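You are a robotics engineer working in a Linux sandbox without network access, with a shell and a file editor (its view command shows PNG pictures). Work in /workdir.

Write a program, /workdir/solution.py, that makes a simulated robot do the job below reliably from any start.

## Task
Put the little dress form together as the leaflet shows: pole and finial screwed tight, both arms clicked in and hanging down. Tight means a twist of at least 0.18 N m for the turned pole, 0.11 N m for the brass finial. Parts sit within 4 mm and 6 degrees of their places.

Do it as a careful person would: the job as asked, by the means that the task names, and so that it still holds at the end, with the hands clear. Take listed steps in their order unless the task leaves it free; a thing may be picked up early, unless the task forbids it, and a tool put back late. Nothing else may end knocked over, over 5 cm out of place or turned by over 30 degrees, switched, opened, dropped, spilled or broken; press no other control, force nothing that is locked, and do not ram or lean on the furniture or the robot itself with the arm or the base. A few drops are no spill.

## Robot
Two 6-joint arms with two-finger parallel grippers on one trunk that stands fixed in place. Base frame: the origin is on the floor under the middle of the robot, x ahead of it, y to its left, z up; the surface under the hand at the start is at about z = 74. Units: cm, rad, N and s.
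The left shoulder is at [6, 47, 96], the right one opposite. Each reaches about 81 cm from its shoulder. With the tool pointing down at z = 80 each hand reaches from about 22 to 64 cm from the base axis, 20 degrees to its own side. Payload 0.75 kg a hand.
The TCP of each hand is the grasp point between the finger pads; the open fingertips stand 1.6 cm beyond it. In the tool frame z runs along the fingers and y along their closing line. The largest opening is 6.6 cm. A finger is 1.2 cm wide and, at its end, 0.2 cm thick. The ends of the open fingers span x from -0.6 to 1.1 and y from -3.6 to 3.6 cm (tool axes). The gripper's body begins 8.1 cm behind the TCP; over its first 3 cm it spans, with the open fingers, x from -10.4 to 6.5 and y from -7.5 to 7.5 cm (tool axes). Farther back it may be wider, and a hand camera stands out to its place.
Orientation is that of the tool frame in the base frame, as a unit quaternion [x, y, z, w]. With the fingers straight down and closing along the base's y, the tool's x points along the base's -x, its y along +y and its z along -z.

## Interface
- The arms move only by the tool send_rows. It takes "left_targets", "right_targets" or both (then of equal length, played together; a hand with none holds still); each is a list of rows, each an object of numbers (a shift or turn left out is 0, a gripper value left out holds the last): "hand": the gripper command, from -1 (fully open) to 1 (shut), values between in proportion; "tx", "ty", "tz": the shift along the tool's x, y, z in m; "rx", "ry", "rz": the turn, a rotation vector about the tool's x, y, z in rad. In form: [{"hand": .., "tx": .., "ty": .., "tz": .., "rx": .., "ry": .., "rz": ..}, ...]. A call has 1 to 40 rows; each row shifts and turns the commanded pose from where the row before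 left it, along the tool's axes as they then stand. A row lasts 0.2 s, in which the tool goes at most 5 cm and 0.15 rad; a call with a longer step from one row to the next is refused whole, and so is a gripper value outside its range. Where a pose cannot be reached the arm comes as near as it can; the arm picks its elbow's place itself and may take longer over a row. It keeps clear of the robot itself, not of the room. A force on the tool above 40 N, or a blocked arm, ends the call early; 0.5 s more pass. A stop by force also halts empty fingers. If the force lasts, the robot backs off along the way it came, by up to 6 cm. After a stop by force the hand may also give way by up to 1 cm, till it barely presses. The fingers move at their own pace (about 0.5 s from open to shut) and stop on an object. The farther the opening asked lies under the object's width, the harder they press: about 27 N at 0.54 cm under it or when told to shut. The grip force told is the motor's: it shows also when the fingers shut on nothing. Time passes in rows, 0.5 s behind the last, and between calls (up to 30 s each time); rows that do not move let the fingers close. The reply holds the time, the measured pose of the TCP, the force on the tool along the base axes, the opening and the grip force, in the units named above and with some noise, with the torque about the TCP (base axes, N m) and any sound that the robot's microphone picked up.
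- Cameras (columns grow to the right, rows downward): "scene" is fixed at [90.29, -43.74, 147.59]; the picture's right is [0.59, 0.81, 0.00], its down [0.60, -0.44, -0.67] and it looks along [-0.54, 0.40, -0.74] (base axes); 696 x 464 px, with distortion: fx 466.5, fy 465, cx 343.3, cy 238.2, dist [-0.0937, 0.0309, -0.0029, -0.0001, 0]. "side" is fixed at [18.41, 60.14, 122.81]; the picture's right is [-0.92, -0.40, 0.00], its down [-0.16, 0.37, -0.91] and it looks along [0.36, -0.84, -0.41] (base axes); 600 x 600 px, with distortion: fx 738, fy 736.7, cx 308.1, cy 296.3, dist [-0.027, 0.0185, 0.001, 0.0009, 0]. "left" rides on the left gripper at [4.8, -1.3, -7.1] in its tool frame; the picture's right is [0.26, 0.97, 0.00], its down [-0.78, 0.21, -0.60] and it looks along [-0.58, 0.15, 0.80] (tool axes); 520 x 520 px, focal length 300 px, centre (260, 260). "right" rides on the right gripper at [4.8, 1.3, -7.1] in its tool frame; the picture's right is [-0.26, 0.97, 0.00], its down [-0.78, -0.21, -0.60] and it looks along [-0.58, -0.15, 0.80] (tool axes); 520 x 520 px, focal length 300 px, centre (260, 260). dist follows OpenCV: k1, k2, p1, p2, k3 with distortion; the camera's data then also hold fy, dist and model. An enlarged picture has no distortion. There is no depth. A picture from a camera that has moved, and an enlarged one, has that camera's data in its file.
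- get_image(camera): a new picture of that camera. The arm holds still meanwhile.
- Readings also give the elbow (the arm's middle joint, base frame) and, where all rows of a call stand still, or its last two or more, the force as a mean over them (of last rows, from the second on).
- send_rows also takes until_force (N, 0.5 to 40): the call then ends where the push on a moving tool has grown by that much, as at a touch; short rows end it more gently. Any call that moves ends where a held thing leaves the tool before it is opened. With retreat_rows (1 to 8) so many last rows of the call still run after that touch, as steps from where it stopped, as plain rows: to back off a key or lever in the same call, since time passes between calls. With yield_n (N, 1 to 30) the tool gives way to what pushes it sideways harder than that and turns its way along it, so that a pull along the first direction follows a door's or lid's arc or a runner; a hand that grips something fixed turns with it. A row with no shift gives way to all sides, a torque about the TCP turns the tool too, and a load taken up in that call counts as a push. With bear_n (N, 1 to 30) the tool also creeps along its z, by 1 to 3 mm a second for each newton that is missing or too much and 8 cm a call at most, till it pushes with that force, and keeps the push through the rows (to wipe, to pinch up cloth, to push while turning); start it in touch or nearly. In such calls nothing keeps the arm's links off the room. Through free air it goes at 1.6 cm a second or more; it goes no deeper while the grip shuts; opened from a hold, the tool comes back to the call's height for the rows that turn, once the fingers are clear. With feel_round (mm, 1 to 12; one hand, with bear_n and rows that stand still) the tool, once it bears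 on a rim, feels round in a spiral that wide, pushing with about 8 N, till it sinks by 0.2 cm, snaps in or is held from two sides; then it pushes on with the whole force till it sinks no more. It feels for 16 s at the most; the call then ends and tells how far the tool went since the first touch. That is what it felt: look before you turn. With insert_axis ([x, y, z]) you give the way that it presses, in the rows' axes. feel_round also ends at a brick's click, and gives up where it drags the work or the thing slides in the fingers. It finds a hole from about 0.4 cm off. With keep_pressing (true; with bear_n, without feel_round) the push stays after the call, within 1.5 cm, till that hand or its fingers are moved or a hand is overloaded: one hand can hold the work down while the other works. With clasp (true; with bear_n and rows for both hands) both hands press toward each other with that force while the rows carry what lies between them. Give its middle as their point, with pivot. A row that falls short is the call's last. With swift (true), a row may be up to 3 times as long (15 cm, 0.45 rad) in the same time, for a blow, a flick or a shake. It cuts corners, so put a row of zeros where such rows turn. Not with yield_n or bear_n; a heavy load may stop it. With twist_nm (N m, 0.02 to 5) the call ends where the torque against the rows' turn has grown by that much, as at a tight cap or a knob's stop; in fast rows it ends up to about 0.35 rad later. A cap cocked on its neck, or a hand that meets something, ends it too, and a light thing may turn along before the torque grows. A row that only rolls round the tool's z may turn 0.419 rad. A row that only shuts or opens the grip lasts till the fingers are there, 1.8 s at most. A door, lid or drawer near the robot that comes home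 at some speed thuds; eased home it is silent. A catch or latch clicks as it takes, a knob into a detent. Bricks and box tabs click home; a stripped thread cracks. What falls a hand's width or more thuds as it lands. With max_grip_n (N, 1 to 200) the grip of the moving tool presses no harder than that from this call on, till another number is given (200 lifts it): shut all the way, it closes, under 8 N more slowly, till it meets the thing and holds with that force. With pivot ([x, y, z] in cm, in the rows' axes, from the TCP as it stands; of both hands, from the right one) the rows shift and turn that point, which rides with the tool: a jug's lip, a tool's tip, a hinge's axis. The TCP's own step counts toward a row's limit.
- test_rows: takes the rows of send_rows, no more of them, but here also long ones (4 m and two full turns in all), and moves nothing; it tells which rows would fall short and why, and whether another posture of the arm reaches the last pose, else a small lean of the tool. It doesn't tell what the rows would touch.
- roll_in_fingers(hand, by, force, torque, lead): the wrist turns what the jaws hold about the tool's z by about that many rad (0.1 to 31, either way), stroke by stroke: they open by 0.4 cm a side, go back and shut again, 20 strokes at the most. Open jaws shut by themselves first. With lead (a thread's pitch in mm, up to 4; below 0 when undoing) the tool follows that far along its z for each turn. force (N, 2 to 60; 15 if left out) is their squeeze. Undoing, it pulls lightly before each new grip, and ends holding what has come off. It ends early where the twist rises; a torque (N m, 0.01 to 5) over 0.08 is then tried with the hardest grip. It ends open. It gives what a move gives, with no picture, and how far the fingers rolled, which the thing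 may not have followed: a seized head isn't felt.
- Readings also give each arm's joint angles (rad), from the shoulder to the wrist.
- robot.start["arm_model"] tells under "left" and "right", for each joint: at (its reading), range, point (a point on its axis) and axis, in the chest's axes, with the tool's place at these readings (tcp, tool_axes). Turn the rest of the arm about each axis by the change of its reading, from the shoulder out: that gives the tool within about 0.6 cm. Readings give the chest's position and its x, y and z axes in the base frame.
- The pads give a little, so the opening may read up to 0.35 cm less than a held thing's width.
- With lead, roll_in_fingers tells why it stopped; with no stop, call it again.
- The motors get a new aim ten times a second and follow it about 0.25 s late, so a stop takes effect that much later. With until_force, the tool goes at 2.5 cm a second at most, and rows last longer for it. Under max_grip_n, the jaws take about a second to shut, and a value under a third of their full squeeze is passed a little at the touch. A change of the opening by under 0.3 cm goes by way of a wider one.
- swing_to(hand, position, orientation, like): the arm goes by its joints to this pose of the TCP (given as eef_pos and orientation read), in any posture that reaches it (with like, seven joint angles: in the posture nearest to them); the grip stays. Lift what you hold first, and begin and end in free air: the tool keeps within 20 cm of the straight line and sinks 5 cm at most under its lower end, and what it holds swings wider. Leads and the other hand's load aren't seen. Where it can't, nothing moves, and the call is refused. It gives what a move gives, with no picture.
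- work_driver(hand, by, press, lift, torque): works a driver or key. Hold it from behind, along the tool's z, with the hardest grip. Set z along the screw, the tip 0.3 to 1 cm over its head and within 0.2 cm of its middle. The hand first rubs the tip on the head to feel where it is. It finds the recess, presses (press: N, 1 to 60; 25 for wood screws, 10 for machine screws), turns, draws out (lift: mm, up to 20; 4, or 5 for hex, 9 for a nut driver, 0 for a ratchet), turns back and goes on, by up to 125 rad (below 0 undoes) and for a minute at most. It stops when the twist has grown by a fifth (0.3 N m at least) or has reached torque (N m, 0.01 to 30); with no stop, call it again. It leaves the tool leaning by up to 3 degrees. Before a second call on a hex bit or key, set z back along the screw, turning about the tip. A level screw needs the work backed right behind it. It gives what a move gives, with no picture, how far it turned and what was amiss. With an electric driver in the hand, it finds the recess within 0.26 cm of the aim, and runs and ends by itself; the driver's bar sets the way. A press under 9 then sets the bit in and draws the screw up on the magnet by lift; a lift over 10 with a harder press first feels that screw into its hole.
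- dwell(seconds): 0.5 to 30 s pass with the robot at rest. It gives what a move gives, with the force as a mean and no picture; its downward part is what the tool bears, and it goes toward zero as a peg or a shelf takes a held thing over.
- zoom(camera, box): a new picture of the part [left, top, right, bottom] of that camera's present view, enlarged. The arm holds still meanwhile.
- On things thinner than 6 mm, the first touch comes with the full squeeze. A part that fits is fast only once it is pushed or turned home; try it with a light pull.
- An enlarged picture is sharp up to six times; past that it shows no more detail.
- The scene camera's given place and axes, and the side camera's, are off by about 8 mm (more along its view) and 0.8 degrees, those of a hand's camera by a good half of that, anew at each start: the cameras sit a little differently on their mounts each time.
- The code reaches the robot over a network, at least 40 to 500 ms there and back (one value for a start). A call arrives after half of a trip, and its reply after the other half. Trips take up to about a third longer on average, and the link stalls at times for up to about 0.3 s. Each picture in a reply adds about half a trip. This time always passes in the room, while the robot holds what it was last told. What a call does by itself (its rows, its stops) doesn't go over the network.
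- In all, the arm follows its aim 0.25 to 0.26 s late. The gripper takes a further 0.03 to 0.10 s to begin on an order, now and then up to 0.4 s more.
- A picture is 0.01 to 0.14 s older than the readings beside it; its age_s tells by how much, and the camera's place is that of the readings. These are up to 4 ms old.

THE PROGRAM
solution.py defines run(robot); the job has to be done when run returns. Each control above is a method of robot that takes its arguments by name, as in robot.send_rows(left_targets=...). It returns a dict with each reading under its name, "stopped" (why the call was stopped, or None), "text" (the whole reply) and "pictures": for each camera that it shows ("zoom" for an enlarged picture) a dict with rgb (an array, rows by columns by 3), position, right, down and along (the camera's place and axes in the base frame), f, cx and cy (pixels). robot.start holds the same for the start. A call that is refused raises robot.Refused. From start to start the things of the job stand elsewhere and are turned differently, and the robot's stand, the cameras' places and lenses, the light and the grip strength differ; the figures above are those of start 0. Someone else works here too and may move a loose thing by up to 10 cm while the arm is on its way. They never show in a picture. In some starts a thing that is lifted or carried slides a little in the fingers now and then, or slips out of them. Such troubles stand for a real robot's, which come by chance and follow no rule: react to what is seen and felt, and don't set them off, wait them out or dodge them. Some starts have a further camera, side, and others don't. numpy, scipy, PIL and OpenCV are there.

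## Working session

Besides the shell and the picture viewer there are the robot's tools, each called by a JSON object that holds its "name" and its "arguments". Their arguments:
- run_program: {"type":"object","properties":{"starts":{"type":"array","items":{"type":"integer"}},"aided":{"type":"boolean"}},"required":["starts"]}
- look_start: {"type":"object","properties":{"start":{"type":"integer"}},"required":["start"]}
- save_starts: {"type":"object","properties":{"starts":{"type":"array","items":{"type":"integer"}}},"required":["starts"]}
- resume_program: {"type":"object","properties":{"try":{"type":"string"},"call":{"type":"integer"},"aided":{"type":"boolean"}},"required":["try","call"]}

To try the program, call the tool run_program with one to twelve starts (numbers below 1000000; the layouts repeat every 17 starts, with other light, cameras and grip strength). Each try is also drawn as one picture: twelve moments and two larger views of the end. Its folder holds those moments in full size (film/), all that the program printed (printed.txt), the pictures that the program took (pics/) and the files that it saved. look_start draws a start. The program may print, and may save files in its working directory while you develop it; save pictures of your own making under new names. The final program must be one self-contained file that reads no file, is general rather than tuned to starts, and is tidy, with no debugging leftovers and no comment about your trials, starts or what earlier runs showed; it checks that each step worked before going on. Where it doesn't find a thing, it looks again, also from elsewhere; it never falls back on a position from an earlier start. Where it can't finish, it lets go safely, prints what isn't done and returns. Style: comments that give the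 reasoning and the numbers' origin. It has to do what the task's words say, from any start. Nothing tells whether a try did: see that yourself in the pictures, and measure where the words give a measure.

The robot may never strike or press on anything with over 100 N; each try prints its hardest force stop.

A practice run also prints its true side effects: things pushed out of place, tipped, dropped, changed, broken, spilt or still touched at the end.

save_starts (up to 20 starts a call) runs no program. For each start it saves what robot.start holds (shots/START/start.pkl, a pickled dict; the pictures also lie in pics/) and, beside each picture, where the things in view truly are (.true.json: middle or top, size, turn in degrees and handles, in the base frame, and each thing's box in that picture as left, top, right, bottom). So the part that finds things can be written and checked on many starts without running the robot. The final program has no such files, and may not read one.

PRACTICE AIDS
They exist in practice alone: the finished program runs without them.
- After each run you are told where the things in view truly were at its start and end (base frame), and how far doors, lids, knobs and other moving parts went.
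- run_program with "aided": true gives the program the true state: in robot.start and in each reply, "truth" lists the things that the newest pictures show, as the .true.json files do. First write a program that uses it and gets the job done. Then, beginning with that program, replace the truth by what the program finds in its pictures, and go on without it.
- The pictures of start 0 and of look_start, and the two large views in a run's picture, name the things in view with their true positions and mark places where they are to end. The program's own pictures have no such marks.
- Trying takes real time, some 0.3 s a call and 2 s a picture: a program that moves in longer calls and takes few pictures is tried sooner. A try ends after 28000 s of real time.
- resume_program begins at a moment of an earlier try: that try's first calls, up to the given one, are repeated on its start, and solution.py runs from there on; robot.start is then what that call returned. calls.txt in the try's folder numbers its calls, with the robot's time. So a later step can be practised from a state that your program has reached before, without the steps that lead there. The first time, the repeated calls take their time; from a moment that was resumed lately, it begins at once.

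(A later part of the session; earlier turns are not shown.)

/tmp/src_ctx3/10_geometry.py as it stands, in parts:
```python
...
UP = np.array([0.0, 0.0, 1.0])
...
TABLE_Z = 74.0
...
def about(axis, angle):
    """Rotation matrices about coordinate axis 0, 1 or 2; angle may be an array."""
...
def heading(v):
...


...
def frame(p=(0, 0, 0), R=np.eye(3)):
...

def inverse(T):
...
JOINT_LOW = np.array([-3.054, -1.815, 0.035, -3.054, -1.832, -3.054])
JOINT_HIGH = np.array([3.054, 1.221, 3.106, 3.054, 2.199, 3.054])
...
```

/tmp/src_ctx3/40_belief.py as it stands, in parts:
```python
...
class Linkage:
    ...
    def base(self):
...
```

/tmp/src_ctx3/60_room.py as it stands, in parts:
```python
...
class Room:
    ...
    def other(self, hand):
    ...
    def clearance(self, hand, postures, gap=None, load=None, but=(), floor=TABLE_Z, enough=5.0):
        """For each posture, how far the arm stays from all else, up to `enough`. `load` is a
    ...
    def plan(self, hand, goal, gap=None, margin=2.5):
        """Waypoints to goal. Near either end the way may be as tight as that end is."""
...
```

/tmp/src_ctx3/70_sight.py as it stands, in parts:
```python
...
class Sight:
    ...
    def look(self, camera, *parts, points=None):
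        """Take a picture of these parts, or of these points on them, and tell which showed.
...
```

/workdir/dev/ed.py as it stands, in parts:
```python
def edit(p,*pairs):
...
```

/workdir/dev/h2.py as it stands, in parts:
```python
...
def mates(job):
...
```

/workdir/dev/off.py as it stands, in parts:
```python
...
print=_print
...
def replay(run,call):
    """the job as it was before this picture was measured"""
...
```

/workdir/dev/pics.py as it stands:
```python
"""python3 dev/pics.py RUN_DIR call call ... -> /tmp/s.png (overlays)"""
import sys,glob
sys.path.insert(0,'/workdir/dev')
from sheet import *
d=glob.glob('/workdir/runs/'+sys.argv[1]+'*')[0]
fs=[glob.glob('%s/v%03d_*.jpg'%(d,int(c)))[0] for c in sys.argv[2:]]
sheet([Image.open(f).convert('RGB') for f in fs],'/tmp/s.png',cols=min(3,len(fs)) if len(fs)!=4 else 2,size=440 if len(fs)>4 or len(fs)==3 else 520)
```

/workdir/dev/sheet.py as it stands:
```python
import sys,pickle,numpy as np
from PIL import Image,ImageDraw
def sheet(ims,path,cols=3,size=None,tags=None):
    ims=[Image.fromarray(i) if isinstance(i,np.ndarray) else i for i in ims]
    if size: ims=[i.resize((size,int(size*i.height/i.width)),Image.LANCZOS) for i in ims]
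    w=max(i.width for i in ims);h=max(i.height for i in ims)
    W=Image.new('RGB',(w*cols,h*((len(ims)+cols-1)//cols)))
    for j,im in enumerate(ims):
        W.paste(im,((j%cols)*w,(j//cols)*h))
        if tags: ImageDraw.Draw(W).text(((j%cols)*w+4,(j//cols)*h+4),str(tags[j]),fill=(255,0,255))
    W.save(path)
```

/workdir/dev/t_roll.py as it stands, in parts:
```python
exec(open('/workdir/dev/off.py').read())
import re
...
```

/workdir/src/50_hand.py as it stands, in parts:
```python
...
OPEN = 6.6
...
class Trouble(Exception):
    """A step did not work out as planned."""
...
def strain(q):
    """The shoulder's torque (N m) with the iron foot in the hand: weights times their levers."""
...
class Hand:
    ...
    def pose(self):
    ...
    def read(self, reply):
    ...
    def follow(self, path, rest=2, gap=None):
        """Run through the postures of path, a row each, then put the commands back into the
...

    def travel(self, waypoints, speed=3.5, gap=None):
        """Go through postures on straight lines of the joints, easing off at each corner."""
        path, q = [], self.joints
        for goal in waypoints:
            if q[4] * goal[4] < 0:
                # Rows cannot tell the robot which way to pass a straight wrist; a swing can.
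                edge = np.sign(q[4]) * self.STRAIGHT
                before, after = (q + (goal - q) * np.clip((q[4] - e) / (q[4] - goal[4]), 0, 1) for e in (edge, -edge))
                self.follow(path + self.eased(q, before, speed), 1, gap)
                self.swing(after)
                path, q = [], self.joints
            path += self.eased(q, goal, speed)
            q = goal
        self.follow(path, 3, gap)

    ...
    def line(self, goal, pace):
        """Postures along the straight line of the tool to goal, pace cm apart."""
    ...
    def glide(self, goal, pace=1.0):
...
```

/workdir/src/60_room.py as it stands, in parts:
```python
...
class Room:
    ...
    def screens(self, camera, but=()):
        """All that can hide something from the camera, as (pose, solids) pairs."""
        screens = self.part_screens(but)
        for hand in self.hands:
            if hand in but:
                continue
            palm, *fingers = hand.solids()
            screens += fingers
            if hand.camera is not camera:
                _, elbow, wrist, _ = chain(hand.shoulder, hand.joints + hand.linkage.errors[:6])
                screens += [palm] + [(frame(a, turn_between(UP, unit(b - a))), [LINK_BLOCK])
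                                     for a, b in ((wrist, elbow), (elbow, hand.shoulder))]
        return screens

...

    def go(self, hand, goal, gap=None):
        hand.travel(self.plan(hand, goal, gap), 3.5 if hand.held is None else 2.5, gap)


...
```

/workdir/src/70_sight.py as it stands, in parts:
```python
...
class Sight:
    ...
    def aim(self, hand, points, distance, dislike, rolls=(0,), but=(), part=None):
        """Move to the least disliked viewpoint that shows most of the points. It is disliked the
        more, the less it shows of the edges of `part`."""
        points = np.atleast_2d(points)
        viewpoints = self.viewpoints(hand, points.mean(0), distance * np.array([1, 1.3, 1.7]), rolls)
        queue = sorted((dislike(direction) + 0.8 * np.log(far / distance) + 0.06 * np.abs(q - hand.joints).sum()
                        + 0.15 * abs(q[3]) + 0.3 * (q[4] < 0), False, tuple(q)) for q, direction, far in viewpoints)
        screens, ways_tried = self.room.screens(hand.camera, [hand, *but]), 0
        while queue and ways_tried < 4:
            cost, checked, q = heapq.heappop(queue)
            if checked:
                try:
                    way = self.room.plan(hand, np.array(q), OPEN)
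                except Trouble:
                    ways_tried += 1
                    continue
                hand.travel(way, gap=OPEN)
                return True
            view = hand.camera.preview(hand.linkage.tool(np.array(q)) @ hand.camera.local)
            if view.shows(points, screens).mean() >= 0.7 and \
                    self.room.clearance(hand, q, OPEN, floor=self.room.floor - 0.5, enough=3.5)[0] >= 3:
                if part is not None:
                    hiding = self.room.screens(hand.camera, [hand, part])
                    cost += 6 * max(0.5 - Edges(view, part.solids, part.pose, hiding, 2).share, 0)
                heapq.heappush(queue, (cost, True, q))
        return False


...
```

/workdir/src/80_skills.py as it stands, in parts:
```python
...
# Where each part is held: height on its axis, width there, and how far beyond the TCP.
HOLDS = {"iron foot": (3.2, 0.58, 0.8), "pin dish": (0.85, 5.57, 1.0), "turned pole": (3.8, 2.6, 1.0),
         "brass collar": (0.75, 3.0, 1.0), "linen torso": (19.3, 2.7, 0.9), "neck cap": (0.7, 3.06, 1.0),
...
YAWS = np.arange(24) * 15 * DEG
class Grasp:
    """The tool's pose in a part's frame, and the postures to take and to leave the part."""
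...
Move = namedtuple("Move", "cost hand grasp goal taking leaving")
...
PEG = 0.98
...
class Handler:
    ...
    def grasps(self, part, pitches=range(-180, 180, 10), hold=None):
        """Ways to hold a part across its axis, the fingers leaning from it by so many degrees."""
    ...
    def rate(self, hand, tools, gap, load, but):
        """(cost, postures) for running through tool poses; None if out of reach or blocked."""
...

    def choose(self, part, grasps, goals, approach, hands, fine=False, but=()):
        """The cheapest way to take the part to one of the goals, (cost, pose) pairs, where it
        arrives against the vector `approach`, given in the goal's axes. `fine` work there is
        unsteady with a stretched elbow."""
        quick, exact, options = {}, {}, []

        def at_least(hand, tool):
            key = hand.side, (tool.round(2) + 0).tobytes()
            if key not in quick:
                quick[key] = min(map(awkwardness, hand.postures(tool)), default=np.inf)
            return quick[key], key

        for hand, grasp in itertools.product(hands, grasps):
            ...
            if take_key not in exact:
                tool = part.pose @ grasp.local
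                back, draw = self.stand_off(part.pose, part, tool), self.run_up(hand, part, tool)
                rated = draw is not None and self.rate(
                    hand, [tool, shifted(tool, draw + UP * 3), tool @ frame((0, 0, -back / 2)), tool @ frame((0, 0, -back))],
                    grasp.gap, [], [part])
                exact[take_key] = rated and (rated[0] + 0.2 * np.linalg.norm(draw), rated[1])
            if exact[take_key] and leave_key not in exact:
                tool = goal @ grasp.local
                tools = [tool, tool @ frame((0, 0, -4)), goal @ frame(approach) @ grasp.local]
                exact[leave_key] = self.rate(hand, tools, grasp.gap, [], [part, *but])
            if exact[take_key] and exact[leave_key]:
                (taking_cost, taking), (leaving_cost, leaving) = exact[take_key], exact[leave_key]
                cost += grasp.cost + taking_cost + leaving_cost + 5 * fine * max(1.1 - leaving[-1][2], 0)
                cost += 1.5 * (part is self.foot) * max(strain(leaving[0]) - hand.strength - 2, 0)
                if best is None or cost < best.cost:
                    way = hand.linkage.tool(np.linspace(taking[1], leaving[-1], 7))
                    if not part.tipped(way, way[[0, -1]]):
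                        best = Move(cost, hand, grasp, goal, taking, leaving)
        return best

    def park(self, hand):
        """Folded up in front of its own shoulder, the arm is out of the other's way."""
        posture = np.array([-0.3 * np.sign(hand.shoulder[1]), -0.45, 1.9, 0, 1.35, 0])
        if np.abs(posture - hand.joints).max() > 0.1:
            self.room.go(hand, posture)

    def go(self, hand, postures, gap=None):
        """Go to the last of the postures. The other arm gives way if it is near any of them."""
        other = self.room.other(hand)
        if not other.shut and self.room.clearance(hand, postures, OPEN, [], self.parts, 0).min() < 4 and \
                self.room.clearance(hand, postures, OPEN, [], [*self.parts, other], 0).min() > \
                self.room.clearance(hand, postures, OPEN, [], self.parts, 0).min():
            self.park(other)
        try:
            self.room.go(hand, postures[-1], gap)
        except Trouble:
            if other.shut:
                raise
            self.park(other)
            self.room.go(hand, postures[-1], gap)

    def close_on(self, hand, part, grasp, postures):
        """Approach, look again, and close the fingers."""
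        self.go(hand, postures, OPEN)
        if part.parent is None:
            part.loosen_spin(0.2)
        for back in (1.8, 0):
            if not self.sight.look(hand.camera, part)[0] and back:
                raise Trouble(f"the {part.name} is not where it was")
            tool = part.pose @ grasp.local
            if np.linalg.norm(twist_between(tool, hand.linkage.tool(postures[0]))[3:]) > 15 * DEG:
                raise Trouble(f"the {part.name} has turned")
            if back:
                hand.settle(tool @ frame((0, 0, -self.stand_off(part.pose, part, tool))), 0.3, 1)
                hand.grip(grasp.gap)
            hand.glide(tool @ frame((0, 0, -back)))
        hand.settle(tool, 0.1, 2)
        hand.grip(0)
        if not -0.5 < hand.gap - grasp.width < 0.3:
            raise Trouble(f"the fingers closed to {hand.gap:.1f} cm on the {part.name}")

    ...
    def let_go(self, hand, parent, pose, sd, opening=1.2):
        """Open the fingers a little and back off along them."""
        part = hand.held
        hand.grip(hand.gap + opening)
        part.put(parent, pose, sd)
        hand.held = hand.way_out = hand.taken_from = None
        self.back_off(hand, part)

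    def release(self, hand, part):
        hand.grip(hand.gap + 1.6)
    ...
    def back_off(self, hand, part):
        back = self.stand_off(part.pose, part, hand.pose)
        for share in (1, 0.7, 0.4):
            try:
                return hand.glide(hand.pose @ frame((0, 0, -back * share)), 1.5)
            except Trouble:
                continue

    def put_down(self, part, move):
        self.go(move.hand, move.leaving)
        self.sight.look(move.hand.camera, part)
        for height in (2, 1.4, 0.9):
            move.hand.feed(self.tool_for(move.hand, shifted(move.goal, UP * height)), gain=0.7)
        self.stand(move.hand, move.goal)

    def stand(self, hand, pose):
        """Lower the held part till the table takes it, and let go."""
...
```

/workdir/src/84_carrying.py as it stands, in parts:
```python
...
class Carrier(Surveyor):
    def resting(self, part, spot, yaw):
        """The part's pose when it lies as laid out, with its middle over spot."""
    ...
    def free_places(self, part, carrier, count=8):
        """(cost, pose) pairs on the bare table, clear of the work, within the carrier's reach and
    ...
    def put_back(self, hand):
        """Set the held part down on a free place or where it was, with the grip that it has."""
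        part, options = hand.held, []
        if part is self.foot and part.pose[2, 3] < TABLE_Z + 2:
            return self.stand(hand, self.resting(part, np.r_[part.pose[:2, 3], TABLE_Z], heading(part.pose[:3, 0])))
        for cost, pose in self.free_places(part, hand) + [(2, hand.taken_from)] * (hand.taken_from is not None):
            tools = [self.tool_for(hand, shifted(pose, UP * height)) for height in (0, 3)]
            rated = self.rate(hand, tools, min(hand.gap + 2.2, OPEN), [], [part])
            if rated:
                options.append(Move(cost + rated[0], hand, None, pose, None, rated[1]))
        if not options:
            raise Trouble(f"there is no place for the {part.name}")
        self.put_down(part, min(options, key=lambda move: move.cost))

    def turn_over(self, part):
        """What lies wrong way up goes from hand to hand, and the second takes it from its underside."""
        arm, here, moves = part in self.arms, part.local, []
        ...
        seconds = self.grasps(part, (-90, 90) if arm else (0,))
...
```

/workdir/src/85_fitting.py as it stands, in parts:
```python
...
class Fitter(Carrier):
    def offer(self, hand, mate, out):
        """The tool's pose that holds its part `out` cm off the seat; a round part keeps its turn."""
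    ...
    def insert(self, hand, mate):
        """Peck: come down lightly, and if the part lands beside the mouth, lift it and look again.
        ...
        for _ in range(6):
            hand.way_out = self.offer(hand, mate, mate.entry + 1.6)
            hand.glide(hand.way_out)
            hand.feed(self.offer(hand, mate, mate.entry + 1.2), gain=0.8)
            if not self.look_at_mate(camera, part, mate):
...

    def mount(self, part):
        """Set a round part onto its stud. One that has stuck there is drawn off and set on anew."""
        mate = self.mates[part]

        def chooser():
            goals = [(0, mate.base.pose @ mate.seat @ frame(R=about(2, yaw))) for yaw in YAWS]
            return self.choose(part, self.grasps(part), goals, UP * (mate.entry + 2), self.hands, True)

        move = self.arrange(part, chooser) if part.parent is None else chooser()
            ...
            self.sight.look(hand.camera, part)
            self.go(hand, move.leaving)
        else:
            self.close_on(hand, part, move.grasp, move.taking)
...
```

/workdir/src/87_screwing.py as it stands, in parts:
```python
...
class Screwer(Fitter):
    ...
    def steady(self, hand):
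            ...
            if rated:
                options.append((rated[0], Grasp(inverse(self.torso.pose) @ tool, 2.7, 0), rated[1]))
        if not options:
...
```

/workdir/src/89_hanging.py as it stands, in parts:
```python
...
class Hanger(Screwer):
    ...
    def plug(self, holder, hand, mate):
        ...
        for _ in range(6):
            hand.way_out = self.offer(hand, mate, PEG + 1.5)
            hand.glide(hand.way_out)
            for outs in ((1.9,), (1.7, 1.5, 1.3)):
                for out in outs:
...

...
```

```bash
cd /workdir && cat src/10_geometry.py src/20_solids.py src/35_search.py
```

```text
# ---------------------------------------------------------------------------------------------
# Geometry and kinematics. Poses are 4x4 matrices, lengths cm, angles rad.
# ---------------------------------------------------------------------------------------------
UP = np.array([0.0, 0.0, 1.0])
DEG = np.pi / 180
TABLE_Z = 74.0


def unit(v):
    v = np.asarray(v, float)
    return v / (np.linalg.norm(v, axis=-1, keepdims=True) + 1e-12)


def about(axis, angle):
    """Rotation matrices about coordinate axis 0, 1 or 2; angle may be an array."""
    angle = np.asarray(angle, float)
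    i, j = (axis + 1) % 3, (axis + 2) % 3
    R = np.zeros(angle.shape + (3, 3))
    R[..., axis, axis] = 1
    R[..., i, i] = R[..., j, j] = np.cos(angle)
    R[..., j, i] = np.sin(angle)
    R[..., i, j] = -np.sin(angle)
    return R


def turn(vector):
    return cv2.Rodrigues(np.asarray(vector, float))[0]


def turn_of(R):
    return Rotation.from_matrix(R).as_rotvec()


def turn_between(a, b):
    """The smallest rotation that takes direction a to direction b."""
    axis = np.cross(a, b)
    return turn(unit(axis) * np.arctan2(np.linalg.norm(axis), np.dot(a, b)))


def angle_between(a, b):
    return np.arctan2(np.linalg.norm(np.cross(a, b)), np.dot(a, b))


def heading(v):
    return np.arctan2(v[1], v[0])


def level(azimuth):
    return np.array([np.cos(azimuth), np.sin(azimuth), 0.0])


def frame(p=(0, 0, 0), R=np.eye(3)):
    T = np.zeros(np.shape(R)[:-2] + (4, 4))
    T[..., :3, :3], T[..., :3, 3], T[..., 3, 3] = R, p, 1
    return T


def inverse(T):
    return frame(-T[:3, 3] @ T[:3, :3], T[:3, :3].T)


def carry(T, points):
    """Points given in frame T, expressed in T's parent frame."""
    return np.asarray(points, float) @ T[:3, :3].T + T[:3, 3]


def shifted(T, shift):
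    return frame(T[:3, 3] + shift, T[:3, :3])


def nudged(T, twist):
    """T shifted by twist[:3] and turned about its own origin by twist[3:], in parent axes."""
    return frame(T[:3, 3] + twist[:3], turn(twist[3:]) @ T[:3, :3])


def twist_between(A, B):
    return np.r_[B[:3, 3] - A[:3, 3], turn_of(B[:3, :3] @ A[:3, :3].T)]


def screws(axes, origin, point):
    """Twists (as columns) at `point` for unit shifts along, then turns about, three axes."""
    return np.block([[axes, np.cross(axes.T, point - origin).T], [np.zeros((3, 3)), axes]])


# Link lengths as robot.start["arm_model"] gives them. The upper arm is cranked (30 by 6 cm).
UPPER_ARM, CRANK, FOREARM, HAND = 30.587, 0.1959, 30.004, 19.975
TOOL_AXES = np.array([[0, 0, 1.0], [0, 1, 0], [-1, 0, 0]])
SHOULDER = {"left": np.array([6, 47, 96.0]), "right": np.array([6, -47, 96.0])}
MIRROR = {"left": np.array([-1, 1, 1, -1, 1, -1.0]), "right": np.ones(6)}
JOINT_LOW = np.array([-3.054, -1.815, 0.035, -3.054, -1.832, -3.054])
JOINT_HIGH = np.array([3.054, 1.221, 3.106, 3.054, 2.199, 3.054])


def chain(shoulder, q):
    """Tool pose, elbow, wrist and the six joint axes; q may be a stack of postures."""
    q = np.moveaxis(np.asarray(q, float), -1, 0)
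    waist = about(2, q[0])
    elbow = shoulder + (waist @ about(1, q[1] + CRANK))[..., 2] * UPPER_ARM
    forearm = waist @ about(1, q[1] + q[2] - np.pi / 2)
    wrist = elbow + forearm[..., 0] * FOREARM
    rolled = forearm @ about(0, q[3])
    R = rolled @ about(1, q[4]) @ about(0, q[5]) @ TOOL_AXES
    axes = [waist[..., 2], waist[..., 1], waist[..., 1], forearm[..., 0], rolled[..., 1], R[..., 2]]
    return frame(wrist + R[..., 2] * HAND, R), elbow, wrist, axes


def jacobian(shoulder, q, point=None):
    T, elbow, wrist, axes = chain(shoulder, q)
    point = T[:3, 3] if point is None else point
    origins = np.array([shoulder, shoulder, elbow, wrist, wrist, wrist])
    return np.vstack([np.cross(axes, point - origins).T, np.transpose(axes)])


def solve_arm(shoulder, T):
    """Both elbow-up postures (wrist bent down, wrist bent up) for a tool pose, or none."""
    R = T[:3, :3]
    w = T[:3, 3] - R[:, 2] * HAND - shoulder
    d = np.linalg.norm(w)
    if not 5 < d < UPPER_ARM + FOREARM:
        return []
    q0 = heading(w)
    q1 = (np.arctan2(np.hypot(w[0], w[1]), w[2]) - CRANK
          - np.arccos((UPPER_ARM ** 2 + d * d - FOREARM ** 2) / (2 * UPPER_ARM * d)))
    q2 = np.pi + CRANK - np.arccos((UPPER_ARM ** 2 + FOREARM ** 2 - d * d) / (2 * UPPER_ARM * FOREARM))
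    M = (about(2, q0) @ about(1, q1 + q2 - np.pi / 2)).T @ R @ TOOL_AXES.T
    bend = np.arccos(np.clip(M[0, 0], -1, 1))
    return [np.array([q0, q1, q2, np.arctan2(s * M[1, 0], -s * M[2, 0]), s * bend,
                      np.arctan2(s * M[0, 1], s * M[0, 2])]) for s in (1, -1)]


def tool_axes(azimuth, pitch=0.0, roll=0.0):
    """Fingers leaning from straight down toward `azimuth`; at roll 0 the camera trails below."""
    return about(2, azimuth) @ about(1, np.pi / 2 - pitch) @ about(0, roll) @ TOOL_AXES
# ---------------------------------------------------------------------------------------------
# Solids: what edges they show to a camera and what they hide
# ---------------------------------------------------------------------------------------------
OUTLINE, CREASE, TAPE = 0, 1, 2


def section_terms(phi):
    """Terms of a cross-section's radius. The last is the torso's bust, on the -y side."""
    off_front = np.abs((phi + 1.5 * np.pi) % (2 * np.pi) - np.pi)
    return np.stack([np.ones_like(phi), np.sin(phi), np.cos(2 * phi), np.sin(3 * phi),
                     np.cos(4 * phi), np.exp(-((off_front - 0.42) / 0.33) ** 2)], -1)


class Lathe:
    """A solid round its z axis. Profile rows run up the outside and down a bore:
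    (height, kind of edge there, radius, further terms of an unround section)."""
    CELLS = 50  # per cm, in the table that tells inside from outside

    def __init__(self, colour, profile, pose=np.eye(4)):
        self.colour, self.pose = colour, pose
        rows = np.array([list(row) + [0] * (8 - len(row)) for row in profile], float)
        self.z, self.kind, self.radius = rows[:, 0], rows[:, 1], rows[:, 2:]
        self.round = not self.radius[:, 1:].any()
        self.floor = self.z.min() - 0.1
        corners = np.c_[self.radius[:, 0], self.z - self.floor] * self.CELLS
        table = np.zeros(corners.max(0).astype(int)[::-1] + 8, np.uint8)
        corners[self.radius[:, 0] == 0, 0] = -5
        cv2.fillPoly(table, [np.round(corners * 16).astype(np.int32)], 1, shift=4)
        # Shrunk a little, so that a point on the surface does not hide itself.
        self.inside = cv2.erode(table, np.ones((5, 5), np.uint8))
        self.middle = UP * (self.z.min() + self.z.max()) / 2
        self.reach = np.hypot(np.abs(self.radius).sum(1), self.z - self.middle[2]).max()
        self.run = np.r_[0, np.cumsum(np.hypot(np.diff(self.z), np.diff(self.radius[:, 0])))]

    def surface(self, k, phi):
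        """Point, tangent round the axis and tangent along the profile at row k (fractional)."""
        i = np.clip(k.astype(int), 0, len(self.z) - 2)
        rise, growth = np.diff(self.z)[i], np.diff(self.radius, axis=0)[i]
        terms = self.radius[i] + growth * (k - i)[:, None]
        if self.round:
            r, r_phi, r_k = terms[:, 0], 0 * k, growth[:, 0]
        else:
            basis = section_terms(phi)
            r, r_k = (terms * basis).sum(1), (growth * basis).sum(1)
            r_phi = ((terms * section_terms(phi + 1e-3)).sum(1) - r) / 1e-3
        c, s = np.cos(phi), np.sin(phi)
        return (np.c_[r * c, r * s, self.z[i] + rise * (k - i)],
                np.c_[r_phi * c - r * s, r_phi * s + r * c, 0 * k], np.c_[r_k * c, r_k * s, rise])

    def facing(self, k, phi, eye):
        point, round_axis, along = self.surface(k, phi)
        return (unit(np.cross(round_axis, along)) * unit(eye - point)).sum(1)

    def edge_spots(self, eye, gap):
        """(k, phi, kind, runs along the profile) of edges seen from eye, about gap apart."""
        last = len(self.z) - 1
        rings = [i for i in range(last) if self.radius[i, 0] > 0]
        counts = [max(8, int(2 * np.pi * self.radius[i, 0] / gap)) for i in rings]
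        k = np.repeat(rings, counts).astype(float)
        phi = np.concatenate([(np.arange(n) + i % 2 / 2) * 2 * np.pi / n for i, n in zip(rings, counts)])
        below, above = (self.facing((k + d) % last, phi, eye) for d in (-1e-3, 1e-3))
        kind = np.where(below * above < 0, OUTLINE, self.kind[k.astype(int)])
        shown = (below * above < 0) | ((kind > 0) & (np.minimum(below, above) > 0.25 * (kind == TAPE)))
        # Between the rings the outline lies where the surface turns away from the eye.
        steps = np.interp(np.arange(gap / 2, self.run[-1], gap), self.run, np.arange(last + 1))
        around = np.linspace(0, 2 * np.pi, 37)
        f = self.facing(np.repeat(steps, 37), np.tile(around, len(steps)), eye).reshape(-1, 37)
        i, j = np.nonzero(f[:, :-1] * f[:, 1:] < 0)
        limb = around[j] + around[1] * f[i, j] / (f[i, j] - f[i, j + 1])
        return (np.r_[k[shown], steps[i]], np.r_[phi[shown], limb], np.r_[kind[shown], 0 * i],
                np.r_[np.zeros(shown.sum(), bool), np.ones(len(i), bool)])

    def edges(self, eye, gap):
        k, phi, kind, lengthwise = self.edge_spots(carry(inverse(self.pose), eye), gap)
        point, round_axis, along = self.surface(k, phi)
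        tangent = unit(np.where(lengthwise[:, None], along, round_axis))
        return carry(self.pose, point), tangent @ self.pose[:3, :3].T, kind

    def skin(self, eye, count=60):
        """Points spread over the side that faces the eye."""
        fine = np.linspace(0, len(self.z) - 1, 200)
        area = np.cumsum(np.gradient(np.interp(fine, np.arange(len(self.z)), self.run))
                         * np.interp(fine, np.arange(len(self.z)), self.radius[:, 0]) + 1e-9)
        k = np.interp((np.arange(count) + 0.5) / count * area[-1], area, fine)
        phi = np.arange(count) * 2.39996  # the golden angle spreads them evenly
        front = self.facing(k, phi, carry(inverse(self.pose), eye)) > 0.35
        return carry(self.pose, self.surface(k[front], phi[front])[0])

    def hides(self, points, eye):
        back = inverse(self.pose)
        points, eye = carry(back, points), carry(back, eye)
        ray = unit(eye - points)
        nearest = ((self.middle - points) * ray).sum(1)
        half = np.sqrt(np.maximum(self.reach ** 2 + nearest ** 2 - ((self.middle - points) ** 2).sum(1), 0))
        start = np.maximum(nearest - half, 0.03)
        end = np.minimum(nearest + half, np.linalg.norm(eye - points, axis=1))
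        hit = end > start
        if hit.any():
            t = start[hit, None] + (end - start)[hit, None] * np.linspace(0, 1, 50) ** 1.5
            x, y, z = np.moveaxis(points[hit, None] + ray[hit, None] * t[..., None], -1, 0)
            r = np.hypot(x, y)
            if not self.round:
                terms = np.stack([np.interp(z, self.z[1:-1], c[1:-1]) for c in self.radius.T], -1)
                r *= terms[..., 0] / (terms * section_terms(np.arctan2(y, x))).sum(-1)
            rows, columns = self.inside.shape
            hit[hit] = self.inside[np.clip(np.rint((z - self.floor) * self.CELLS).astype(int), 0, rows - 1),
                                   np.minimum(np.rint(r * self.CELLS).astype(int), columns - 1)].any(1)
        return hit


class Block:
    """A convex solid given by its corners."""

    def __init__(self, corners):
        self.corners = np.array(corners, float)
        hull = ConvexHull(self.corners)
        self.planes = np.unique(hull.equations.round(4), axis=0)
        ridges = {tuple(sorted(pair)) for face in hull.simplices for pair in itertools.combinations(face, 2)}
        self.shell = np.vstack([np.linspace(a, b, int(np.linalg.norm(a - b) / 2.5) + 2)
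                                for a, b in self.corners[np.array(list(ridges))]])
        self.shell = np.unique(self.shell.round(2), axis=0)

    def distance(self, points):
        """A lower bound of the distance from the solid; negative inside."""
        return (points @ self.planes[:, :3].T + self.planes[:, 3]).max(-1)

    def hides(self, points, eye, margin=0.08):
        a = points @ self.planes[:, :3].T + self.planes[:, 3] - margin
        b = self.planes[:, :3] @ eye + self.planes[:, 3] - margin
        crossing = a / np.where(a == b, 1, a - b)
        enter, leave = np.where(a > 0, crossing, 0).max(1), np.where(b > 0, crossing, 1).min(1)
        return (enter < leave) & ~((a > 0) & (b > 0)).any(1)


def box(x, y, z):
    return Block(list(itertools.product(x, y, z)))


def hidden(points, eye, screens):
    """Which points lie behind one of the screens, each a (pose, solids) pair."""
    out = np.zeros(len(points), bool)
    for pose, solids in screens:
        back = inverse(pose)
        local, local_eye = carry(back, points), carry(back, eye)
        for solid in solids:
            if not out.all():
                out[~out] = solid.hides(local[~out], local_eye)
    return out
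# ---------------------------------------------------------------------------------------------
# Searching a picture for a part that may lie anywhere on the table
# ---------------------------------------------------------------------------------------------
BENCH = np.array([[20.0, -45.0], [74.0, 45.0]])  # corners of the area that either hand reaches
# Log ratios to the table's colour (brightness, red to blue, red to green), and their scatter.
COLOURS = {"brass": ((-0.85, 1.05, 0.24), (0.6, 0.45, 0.1)), "iron": ((-1.15, -0.03, 0), (0.35, 0.09, 0.06)),
           "wood": ((-1.05, 0.42, 0.24), (0.45, 0.22, 0.12)), "linen": ((-0.3, 0.16, 0.05), (0.5, 0.09, 0.05))}


def grid(low, high, step):
    """Points on the table between two corners, as rows of an array."""
    x, y = np.meshgrid(np.arange(low[0], high[0], step), np.arange(low[1], high[1], step), indexing="ij")
    return np.c_[x.ravel(), y.ravel(), np.full(x.size, TABLE_Z)]


def pick(image, pixel, *layer):
    """The image's values at these pixels; those of its rim for pixels outside."""
    x, y = np.moveaxis(np.rint(pixel).astype(int), -1, 0)
    return image[(np.clip(y, 0, image.shape[0] - 1), np.clip(x, 0, image.shape[1] - 1), *layer)]


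class Search:
    def __init__(self, view, screens):
        self.view, self.screens = view, [(inverse(view.pose) @ pose, solids) for pose, solids in screens]
        table = grid(BENCH[0] + 10, BENCH[1] - 15, 1)
        colours = pick(view.tone, view.project(table[view.shows(table)])) if view.shows(table).sum() > 50 \
            else view.tone[::8, ::8].reshape(-1, 3)
        # The table is the brighter half of what shows there.
        light = colours.sum(1)
        red, green, blue = np.moveaxis(2 * np.log(view.tone / np.median(colours[light >= np.median(light)], 0)), -1, 0)
        shade = np.dstack([(red + green + blue) / 3, red - blue, red - green])
        self.likeness = {name: np.exp(-0.5 * (((shade - mean) / sd) ** 2).sum(2)).astype(np.float16)
                         for name, (mean, sd) in COLOURS.items()}
        support = np.dstack(list(view.edge_maps()))
        # Print and wood grain have edges of all directions, which count for nothing.
        self.support = (support - 0.6 * np.sort(support, 2)[..., 2:3]).astype(np.float16)
        gradient = np.sqrt(sum((g ** 2).sum(2) for g in view.slope))
        plain = (shade[..., 0] > -0.6) & (np.abs(shade[..., 1] - 0.03) < 0.14) & (gradient < 0.25 + 3 * view.grain)
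        self.plain = cv2.erode(cv2.medianBlur(plain.astype(np.uint8), 3), np.ones((5, 5), np.uint8)) > 0

    def refresh(self):
        """Set the view's pose by what has been learnt about its camera since."""
        view, camera = self.view, self.view.camera
        view.pose = camera.pose if view.joints is None else camera.parent.tool(view.joints) @ camera.local

    def robot_screens(self):
        return [(self.view.pose @ pose, solids) for pose, solids in self.screens]

    def colour_match(self, solids, pose, screens):
        """How well the faces that the part turns to the camera have their colours. Small pieces of
        another colour count for more than their area, for they tell which way round it lies."""
        eye, total, weight = carry(inverse(pose), self.view.eye), 0.0, 1e-9
        for solid in solids:
            if solid.colour in COLOURS:
                points = solid.skin(eye, 60 if solid is solids[0] else 30)
                points = carry(pose, points[~hidden(points, eye, [(np.eye(4), solids)])])
                scores = pick(self.likeness[solid.colour], self.view.project(points[self.view.shows(points, screens)]))
                total, weight = total + scores.sum(dtype=float), weight + len(scores)
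        return total / weight

    def guesses(self, solids, rests, taken):
        """The best poses, by edges and colour, among the poses of rest shifted all over the table,
        leaving out where the `taken` convex things show. An outline serves for a tile of 18 cm."""
        view, found, body = self.view, [], solids[0]
        likeness = self.likeness[body.colour].astype(np.float32)
        for corners in taken:
            if ((corners - view.eye) @ view.pose[:3, 2]).min() > 1:
                cv2.fillConvexPoly(likeness, cv2.convexHull(np.rint(view.project(corners)).astype(np.int32)), 0)
        promising = cv2.blur(likeness, (7, 7)) > 0.25 + 0.1 * (body.colour == "linen")
        for corner in grid(*BENCH, 18):
            step = np.clip(2 * np.linalg.norm(corner + [9, 9, 0] - view.eye) / view.focal, 0.2, 0.4)
            spots = grid(corner, corner + 18, max(step, 0.05 * body.reach))
            core = spots + carry(rests[0] @ body.pose, body.middle)
            spots = spots[view.shows(core) & pick(promising, view.project(core))]
            for rest in rests if len(spots) else ():
                pose, shifts = shifted(rest, spots.mean(0)), (spots - spots.mean(0))[:, None]
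                skin = carry(pose, body.skin(carry(inverse(pose), view.eye), 40))
                tint = pick(likeness, view.project(skin + shifts)).mean(1) if len(skin) else np.zeros(1)
                if tint.max() < 0.35:
                    continue
                shifts, tint = shifts[tint >= 0.35], tint[tint >= 0.35]
                edges = Edges(view, solids[:1], pose, None, 7)
                directions = direction_of(edges.pixels(view, pose)[1])
                lines = pick(self.support, view.project(carry(pose, edges.points) + shifts), directions)
                score = lines[:, edges.kind != TAPE].mean(1, np.float32) + 0.4 * tint
                for _ in range(3):
                    best = score.argmax()
                    found.append((score[best], shifted(pose, shifts[best, 0])))
                    score[np.linalg.norm(shifts - shifts[best], axis=2)[:, 0] < 1.5] = 0
        return distinct(found, 5)


def distinct(scored, count):
    """The best few of these (score, pose) pairs that lie 1.5 cm or 20 degrees apart."""
    kept = []
    for _, pose in sorted(scored, key=lambda pair: -pair[0]):
        if len(kept) < count and all(np.abs(twist_between(pose, other) * [1, 1, 1, 4, 4, 4]).max() > 1.5
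                                     for other in kept):
            kept.append(pose)
    return kept
```

```bash
cd /workdir && cp -r src /tmp/src_ctx4 && cat > /tmp/fix1.py <<'EOF'
import sys; sys.path.insert(0,'/workdir/dev')
from ed import edit
edit('src/50_hand.py',
 ('''    def travel(self, waypoints, speed=3.5, gap=None):
        """Go through postures on straight lines of the joints, easing off at each corner."""
        path, q = [], self.joints
''','''    def travel(self, waypoints, gap=None):
        """Go through postures on straight lines of the joints, easing off at each corner."""
        path, q, speed = [], self.joints, 3.5 if self.held is None else 2.5
'''))
edit('src/60_room.py',
 (('''
    def go(self, hand, goal, gap=None):''','\n\nLINK_BLOCK'),''))
edit('src/70_sight.py',('hand.travel(way, gap=OPEN)','hand.travel(way, OPEN)'))
edit('src/80_skills.py',
 ('"turned pole": (3.8, 2.6, 1.0)','"turned pole": (4.2, 2.55, 1.1)'),
 ('self.room.go(hand, posture)','hand.travel(self.room.plan(hand, posture))'),
 (('''        other = self.room.other(hand)
        if not other.shut and self.room.clearance(hand, postures''','    def close_on'),
 '''        other = self.room.other(hand)
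        with_other, without = (self.room.clearance(hand, postures, OPEN, [], [*self.parts, *but], 0).min()
                               for but in ([], [other]))
        if not other.shut and with_other < min(without, 4):
            self.park(other)
        try:
            way = self.room.plan(hand, postures[-1], gap)
        except Trouble:
            if other.shut:
                raise
            self.park(other)
            way = self.room.plan(hand, postures[-1], gap)
        hand.travel(way, gap)

'''),
 ('''            try:
                return hand.glide(hand.pose @ frame((0, 0, -back * share)), 1.5)
            except Trouble:
                continue
''','''            try:
                path = hand.line(hand.pose @ frame((0, 0, -back * share)), 1.5)
            except Trouble:
                continue
            return hand.follow(path)
'''),
 (('''    def choose(self, part''','''        quick, exact'''),
 '''    def rate_arrival(self, hand, part, local, gap, goal, approach, fine, but):
        """The rating of a part's arrival at goal against the vector `approach`, given in the goal's
        axes, with the tool at `local` in the part's frame. `fine` work there is unsteady with a
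        stretched elbow, and needs some way left in every joint."""
        tool = goal @ local
        rated = self.rate(hand, [tool, tool @ frame((0, 0, -4)), goal @ frame(approach) @ local], gap, [], [part, *but])
        if rated is None:
            return None
        cost, postures = rated
        spare = np.minimum(postures - JOINT_LOW, JOINT_HIGH - postures).min()
        cost += fine * (5 * max(1.1 - postures[-1][2], 0) + 4 * max(0.35 - spare, 0))
        return cost + 1.5 * (part is self.foot) * max(strain(postures[0]) - hand.strength - 2, 0), postures

    def deliver(self, hand, goals, approach, fine=False, but=()):
        """The cheapest move of the held part to one of the goals, as it now lies in the fingers."""
        part, moves = hand.held, []
        for cost, goal in goals:
            rated = self.rate_arrival(hand, part, inverse(part.local), min(hand.gap + 2.2, OPEN), goal, approach, fine, but)
            if rated:
                moves.append(Move(cost + rated[0], hand, None, goal, None, rated[1]))
        if not moves:
            raise Trouble(f"the {hand.side} arm cannot set the {part.name} down as it holds it")
        return min(moves, key=lambda move: move.cost)

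    def choose(self, part, grasps, goals, approach, hands, fine=False, but=()):
        """The cheapest way to take the part to one of the goals, (cost, pose) pairs."""
'''),
 (('''                tool = goal @ grasp.local
                tools = [tool,''','''            if exact[take_key] and exact[leave_key]'''),
 '''                exact[leave_key] = self.rate_arrival(hand, part, grasp.local, grasp.gap, goal, approach, fine, but)
'''),
 (('''                cost += grasp.cost + taking_cost + leaving_cost + 5''','''                if best is None or cost'''),
 '''                cost += grasp.cost + taking_cost + leaving_cost
'''),
)
edit('src/84_carrying.py',
 (('''        part, options = hand.held, []
        if part is self.foot''','''    def turn_over'''),
 '''        part = hand.held
        if part is self.foot and part.pose[2, 3] < TABLE_Z + 2:
            return self.stand(hand, self.resting(part, np.r_[part.pose[:2, 3], TABLE_Z], heading(part.pose[:3, 0])))
        places = self.free_places(part, hand) + [(2, hand.taken_from)] * (hand.taken_from is not None)
        self.put_down(part, self.deliver(hand, places, UP * 3))

'''),
 ('''        self.sight.look(move.hand.camera, part)
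        self.put_down(part, move)
''','''        self.sight.look(move.hand.camera, part)
        self.put_down(part, self.deliver(move.hand, [(0, move.goal)], UP * 3))
'''))
edit('src/85_fitting.py',
 ('''            hand.way_out = self.offer(hand, mate, mate.entry + 1.6)
            hand.glide(hand.way_out)
''','''            hand.glide(self.offer(hand, mate, mate.entry + 1.6))
            hand.way_out = hand.pose
'''),
 ('''        def chooser():
            goals = [(0, mate.base.pose @ mate.seat @ frame(R=about(2, yaw))) for yaw in YAWS]
            return self.choose(part, self.grasps(part), goals, UP * (mate.entry + 2), self.hands, True)
''','''        def goals():
            return [(0, mate.base.pose @ mate.seat @ frame(R=about(2, yaw))) for yaw in YAWS]

        def chooser():
            return self.choose(part, self.grasps(part), goals(), approach, self.hands, True)
'''),
 ('''        mate = self.mates[part]

        def goals''','''        mate = self.mates[part]
        approach = UP * (mate.entry + 2)

        def goals'''),
 ('''            self.go(hand, move.leaving)
''','''            self.go(hand, self.deliver(hand, goals(), approach, True).leaving)
'''))
edit('src/87_screwing.py',('Grasp(inverse(self.torso.pose) @ tool, 2.7, 0)','Grasp(inverse(self.torso.pose) @ tool, 2.95, 0)'))
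edit('src/89_hanging.py',
 ('''            hand.way_out = self.offer(hand, mate, PEG + 1.5)
            hand.glide(hand.way_out)
''','''            hand.glide(self.offer(hand, mate, PEG + 1.5))
            hand.way_out = hand.pose
'''))
EOF
python3 /tmp/fix1.py; grep -n "room.go\|travel(" src/*.py; grep -n "PRINT" runs/036_*/log.txt | cut -c1-260
```

```text
src/50_hand.py:174:    def travel(self, waypoints, gap=None):
src/70_sight.py:222:                hand.travel(way, OPEN)
src/80_skills.py:184:            hand.travel(self.room.plan(hand, posture))
src/80_skills.py:200:        hand.travel(way, gap)
src/82_survey.py:65:                hand.travel([higher])
runs/036_start34/log.txt:742:582 PRINT Step 8, the second padded arm: the right arm does not reach there. ['add_arms', 'hang', 'plug', 'glide', 'line', 'posture']
runs/036_start34/log.txt:746:584 PRINT Step 8, the second padded arm: the right arm does not reach there. ['work', 'recover', 'free_hand', 'glide', 'line', 'posture']
runs/036_start34/log.txt:857:666 PRINT The dress form is together. ['hang', 'arrange', 'fetch_arm', 'choose', 'rate', 'posture']
runs/036_start36/log.txt:527:394 PRINT Step 7, the finial, screwed tight: the brass finial is not where it was. ['work', 'f', 'screw_finial', 'put_on', 'mount', 'take', 'close_on']
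runs/036_start36/log.txt:608:460 PRINT Step 7, the finial, screwed tight: the fingers closed to 3.1 cm on the linen torso. ['main', 'finish', 'work', 'f', 'screw_finial', 'steady', 'close_on']
runs/036_start36/log.txt:644:490 PRINT Step 7, the finial, screwed tight: the fingers closed to 3.0 cm on the linen torso. ['main', 'finish', 'work', 'f', 'screw_finial', 'steady', 'close_on']
runs/036_start36/log.txt:678:519 PRINT Step 7, the finial, screwed tight: the fingers closed to 3.1 cm on the linen torso. ['main', 'finish', 'work', 'f', 'screw_finial', 'steady', 'close_on']
runs/036_start36/log.txt:955:746 PRINT The dress form is together. ['hang', 'arrange', 'fetch_arm', 'choose', 'rate', 'posture']
runs/036_start38/log.txt:717:567 PRINT Step 8, the first padded arm: the right arm does not reach there. ['f', 'add_arms', 'hang', 'plug', 'feed', 'posture']
runs/036_start38/log.txt:844:673 PRINT Step 8, the second padded arm: the right arm does not reach there. ['add_arms', 'hang', 'plug', 'glide', 'line', 'posture']
runs/036_start38/log.txt:848:675 PRINT Step 8, the second padded arm: the right arm does not reach there. ['work', 'recover', 'free_hand', 'glide', 'line', 'posture']
runs/036_start38/log.txt:910:723 PRINT Step 8, the second padded arm: the right arm does not reach there. ['add_arms', 'hang', 'plug', 'glide', 'line', 'posture']
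runs/036_start38/log.txt:914:725 PRINT Step 8, the second padded arm: the right arm does not reach there. ['work', 'recover', 'free_hand', 'glide', 'line', 'posture']
runs/036_start38/log.txt:1025:806 PRINT The dress form is together. ['work', 'recover', 'free_hand', 'put_back', 'rate', 'posture']
runs/036_start39/log.txt:87:43 PRINT Step 1, the iron foot: the pin dish is not where it was. ['work', 'f', 'set_foot', 'set_aside', 'shift', 'take', 'close_on']
runs/036_start39/log.txt:833:658 PRINT Step 8, the second padded arm: the right arm does not reach there. ['add_arms', 'hang', 'plug', 'glide', 'line', 'posture']
runs/036_start39/log.txt:837:660 PRINT Step 8, the second padded arm: the right arm does not reach there. ['work', 'recover', 'free_hand', 'glide', 'line', 'posture']
runs/036_start39/log.txt:951:746 PRINT The dress form is together. ['work', 'recover', 'free_hand', 'glide', 'line', 'posture']
runs/036_start43/log.txt:89:43 PRINT Step 1, the iron foot: the neck cap is not where it was. ['work', 'f', 'set_foot', 'set_aside', 'shift', 'take', 'close_on']
runs/036_start43/log.txt:209:135 PRINT Step 3, the pole, screwed tight: no camera gets a view of the iron foot. ['run', 'main', 'finish', 'work', 'f', 'screw_pole', 'put_on', 'mount']
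runs/036_start43/log.txt:419:309 PRINT Step 3, the pole, screwed tight: the turned pole does not get tight. ['<module>', 'run', 'main', 'finish', 'work', 'f', 'screw_pole', 'screw']
runs/036_start43/log.txt:588:444 PRINT Step 5, the torso: the linen torso is not seen over the turned pole. ['run', 'main', 'finish', 'work', 'f', 'put_torso_on', 'put_on', 'mount']
runs/036_start43/log.txt:623:463 PRINT Step 5, the torso: no hand can bring the linen torso to its place. ['finish', 'work', 'f', 'put_torso_on', 'put_on', 'mount', 'arrange']
runs/036_start43/log.txt:719:531 PRINT Step 5, the torso: no hand can bring the linen torso to its place. ['finish', 'work', 'f', 'put_torso_on', 'put_on', 'mount', 'arrange']
runs/036_start43/log.txt:775:562 PRINT Step 5, the torso: the padded arm has turned. ['lay_arms_ready', 'arrange', 'turn_over', 'take', 'close_on']
runs/036_start43/log.txt:829:602 PRINT Step 5, the torso: no hand can bring the linen torso to its place. ['finish', 'work', 'f', 'put_torso_on', 'put_on', 'mount', 'arrange']
runs/036_start43/log.txt:837:610 PRINT Not done: 5, the torso; 6, the neck cap; 7, the finial, screwed tight; 8, the first padded arm; 8, the second padded arm; a last look ['finish', 'work', 'f', 'put_torso_on', 'put_on', 'mount', 'arrange']
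```

```bash
cd /workdir && grep -n "CHECKPOINT" runs/036_start43/log.txt; awk '$1>=425 && $1<=450' runs/036_start43/log.txt | cut -c1-220 | head -70
```

```text
82:41 CHECKPOINT 1 41 t 150.1
140:81 CHECKPOINT 2 81 t 229.4
188:118 CHECKPOINT 3 118 t 291.0
497:373 CHECKPOINT 4 373 t 773.0
558:424 CHECKPOINT 5 424 t 859.5
426  r follow43 34.34 -38.16 111.27 F 1 0 1.1 q [ 0.29 -0.46  1.91  0.02  1.35 -0.01]
427  l follow15 38.01 -3.77 99.84 F -0 -0 0.3 q [-1.    0.67  0.81 -0.04  1.35  0.01]
428 v428_left f690 torso 0.93/1/0.8, arm 0.89/1/0.7
429  l follow5 37.76 -4.08 99.79 F 2 -4 2.1
430  l grip1 37.79 -4.12 99.76 F 1 -2 0.7 gap 4.9 0.0
431  l follow9 38.37 -4.82 95.24 F -4 6 -1.7
432 v432_left f505 torso 0.92/2/0.9, arm 0.75/1/0.5, arm 0.80/2/0.4
433  l follow6 38.86 -5.60 94.69 F -1 1 1.2
434  l follow5 38.89 -5.60 94.31 F 2 -2 1.7
435  l follow5 38.79 -5.56 93.66 F 3 -3 1.6
436  l grip1 38.85 -5.53 94.08 F -0 1 2.6 gap 2.53 24.0
437  l follow7 38.71 -5.34 96.87 F -6 9 -4.8
438 v438_left f440 arm 0.78/0/0.4, arm 0.83/1/1.0, SPIN 0.2, torso 0.89/34/0.7 d[ 0.27 -0.83 -0.02]
439 TEXT send_rows stopped in row 12 (left hand): the held thing left the tool; the commanded pose is now the measured one [('stopped in row 12 (left hand)', 'the held thing left the tool; the commanded pose is now the m
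439  l follow25 38.88 -0.30 106.73 F -5 6 -4.5 q [-0.96  0.62  0.66 -0.03  1.56 -0.05]
440  l follow15 36.15 9.40 110.92 F 3 -2 1.9 q [-0.91  0.2   1.19  0.01  1.44 -0.15]
441 v441_left f459 torso 0.10/0/0.6, finial 0.93/0/1.0
441 v441_left f459 finial 0.93/0/1.0, SPIN 0.2, torso 0.24/7/0.6 d[-0.54  0.5  -0.22]
442  r follow31 25.68 -0.56 97.33 F 0 -1 -0.8 q [ 1.27  0.16  1.85 -0.57  0.58  0.88]
442 >> aim right    True cpu 0.1
443 v443_right f372 pole 0.86/0/0.5, collar 0.79/1/0.9, cap 0.94/0/1.0, finial 0.84/0/1.0, torso 0.19/10/1.0 d[-0.27  0.26 -0.24]
443 v443_right f372 pole 0.86/0/0.5, collar 0.79/1/0.9, cap 0.94/0/1.0, finial 0.84/0/1.0, SPIN -0.2, torso 0.27/5/1.0 d[-0.31  0.31  0.02]
444 v444_right f372 pole 0.82/0/0.5, cap 0.94/0/1.0, finial 0.75/0/1.0, collar 0.82/0/0.9, torso 0.19/11/0.9 d[-0.29  0.27 -0.2 ]
444 v444_right f372 pole 0.82/0/0.5, cap 0.94/0/1.0, finial 0.75/0/1.0, collar 0.82/0/0.9, SPIN -0.2, torso 0.27/6/1.0 d[-0.29  0.27  0.23]
444 PRINT Step 5, the torso: the linen torso is not seen over the turned pole. ['run', 'main', 'finish', 'work', 'f', 'put_torso_on', 'put_on', 'mount']
444 >> recover
444 >> free_hand left
446  l relax1 36.10 9.46 110.96 F 2 -3 0.0
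447  l grip1 36.13 9.52 110.97 F 1 -2 0.3 gap 1.6 0.1
447 >> free_hand right
449  r relax1 25.64 -0.59 97.38 F 1 0 -0.3
450  r grip1 25.65 -0.60 97.38 F -0 1 0.0 gap 6.59 0.1
450 >> look_round
```

```bash
cd /workdir && python3 dev/pics.py 036_start43 428 432 438 441 && cat > /tmp/q.py <<'EOF'
exec(open('/workdir/dev/off.py').read())
job,cam,first=replay('036_start43',438)
h=job.left
print(inverse(h.pose)@job.torso.pose)
print(h.pose)
print(job.sight.look(cam,*first))
print(inverse(h.pose)@job.torso.pose)
print(job.torso.pose)
EOF
python3 /tmp/q.py
```

```text
[[-0.471 -0.815 -0.337  6.458]
 [-0.866  0.5    0.    -0.   ]
 [ 0.169  0.292 -0.941 18.997]
 [ 0.     0.     0.     1.   ]]
[[-0.505  0.846  0.173 38.728]
 [ 0.799  0.534 -0.277 -5.393]
 [-0.326 -0.001 -0.945 96.852]
 [ 0.     0.     0.     1.   ]]
v438_left f440 arm 0.78/0/0.4, arm 0.83/1/1.0, SPIN 0.2, torso 0.89/34/0.7 d[ 0.27 -0.83 -0.02]
[True]
[[-0.677 -0.655 -0.335  5.687]
 [-0.696  0.718  0.004 -0.152]
 [ 0.238  0.235 -0.942 19.21 ]
 [ 0.     0.     0.     1.   ]]
[[-0.201  0.98   0.009 39.079]
 [-0.98  -0.201 -0.004 -6.287]
 [-0.002 -0.01   1.    76.843]
 [ 0.     0.     0.     1.   ]]
```

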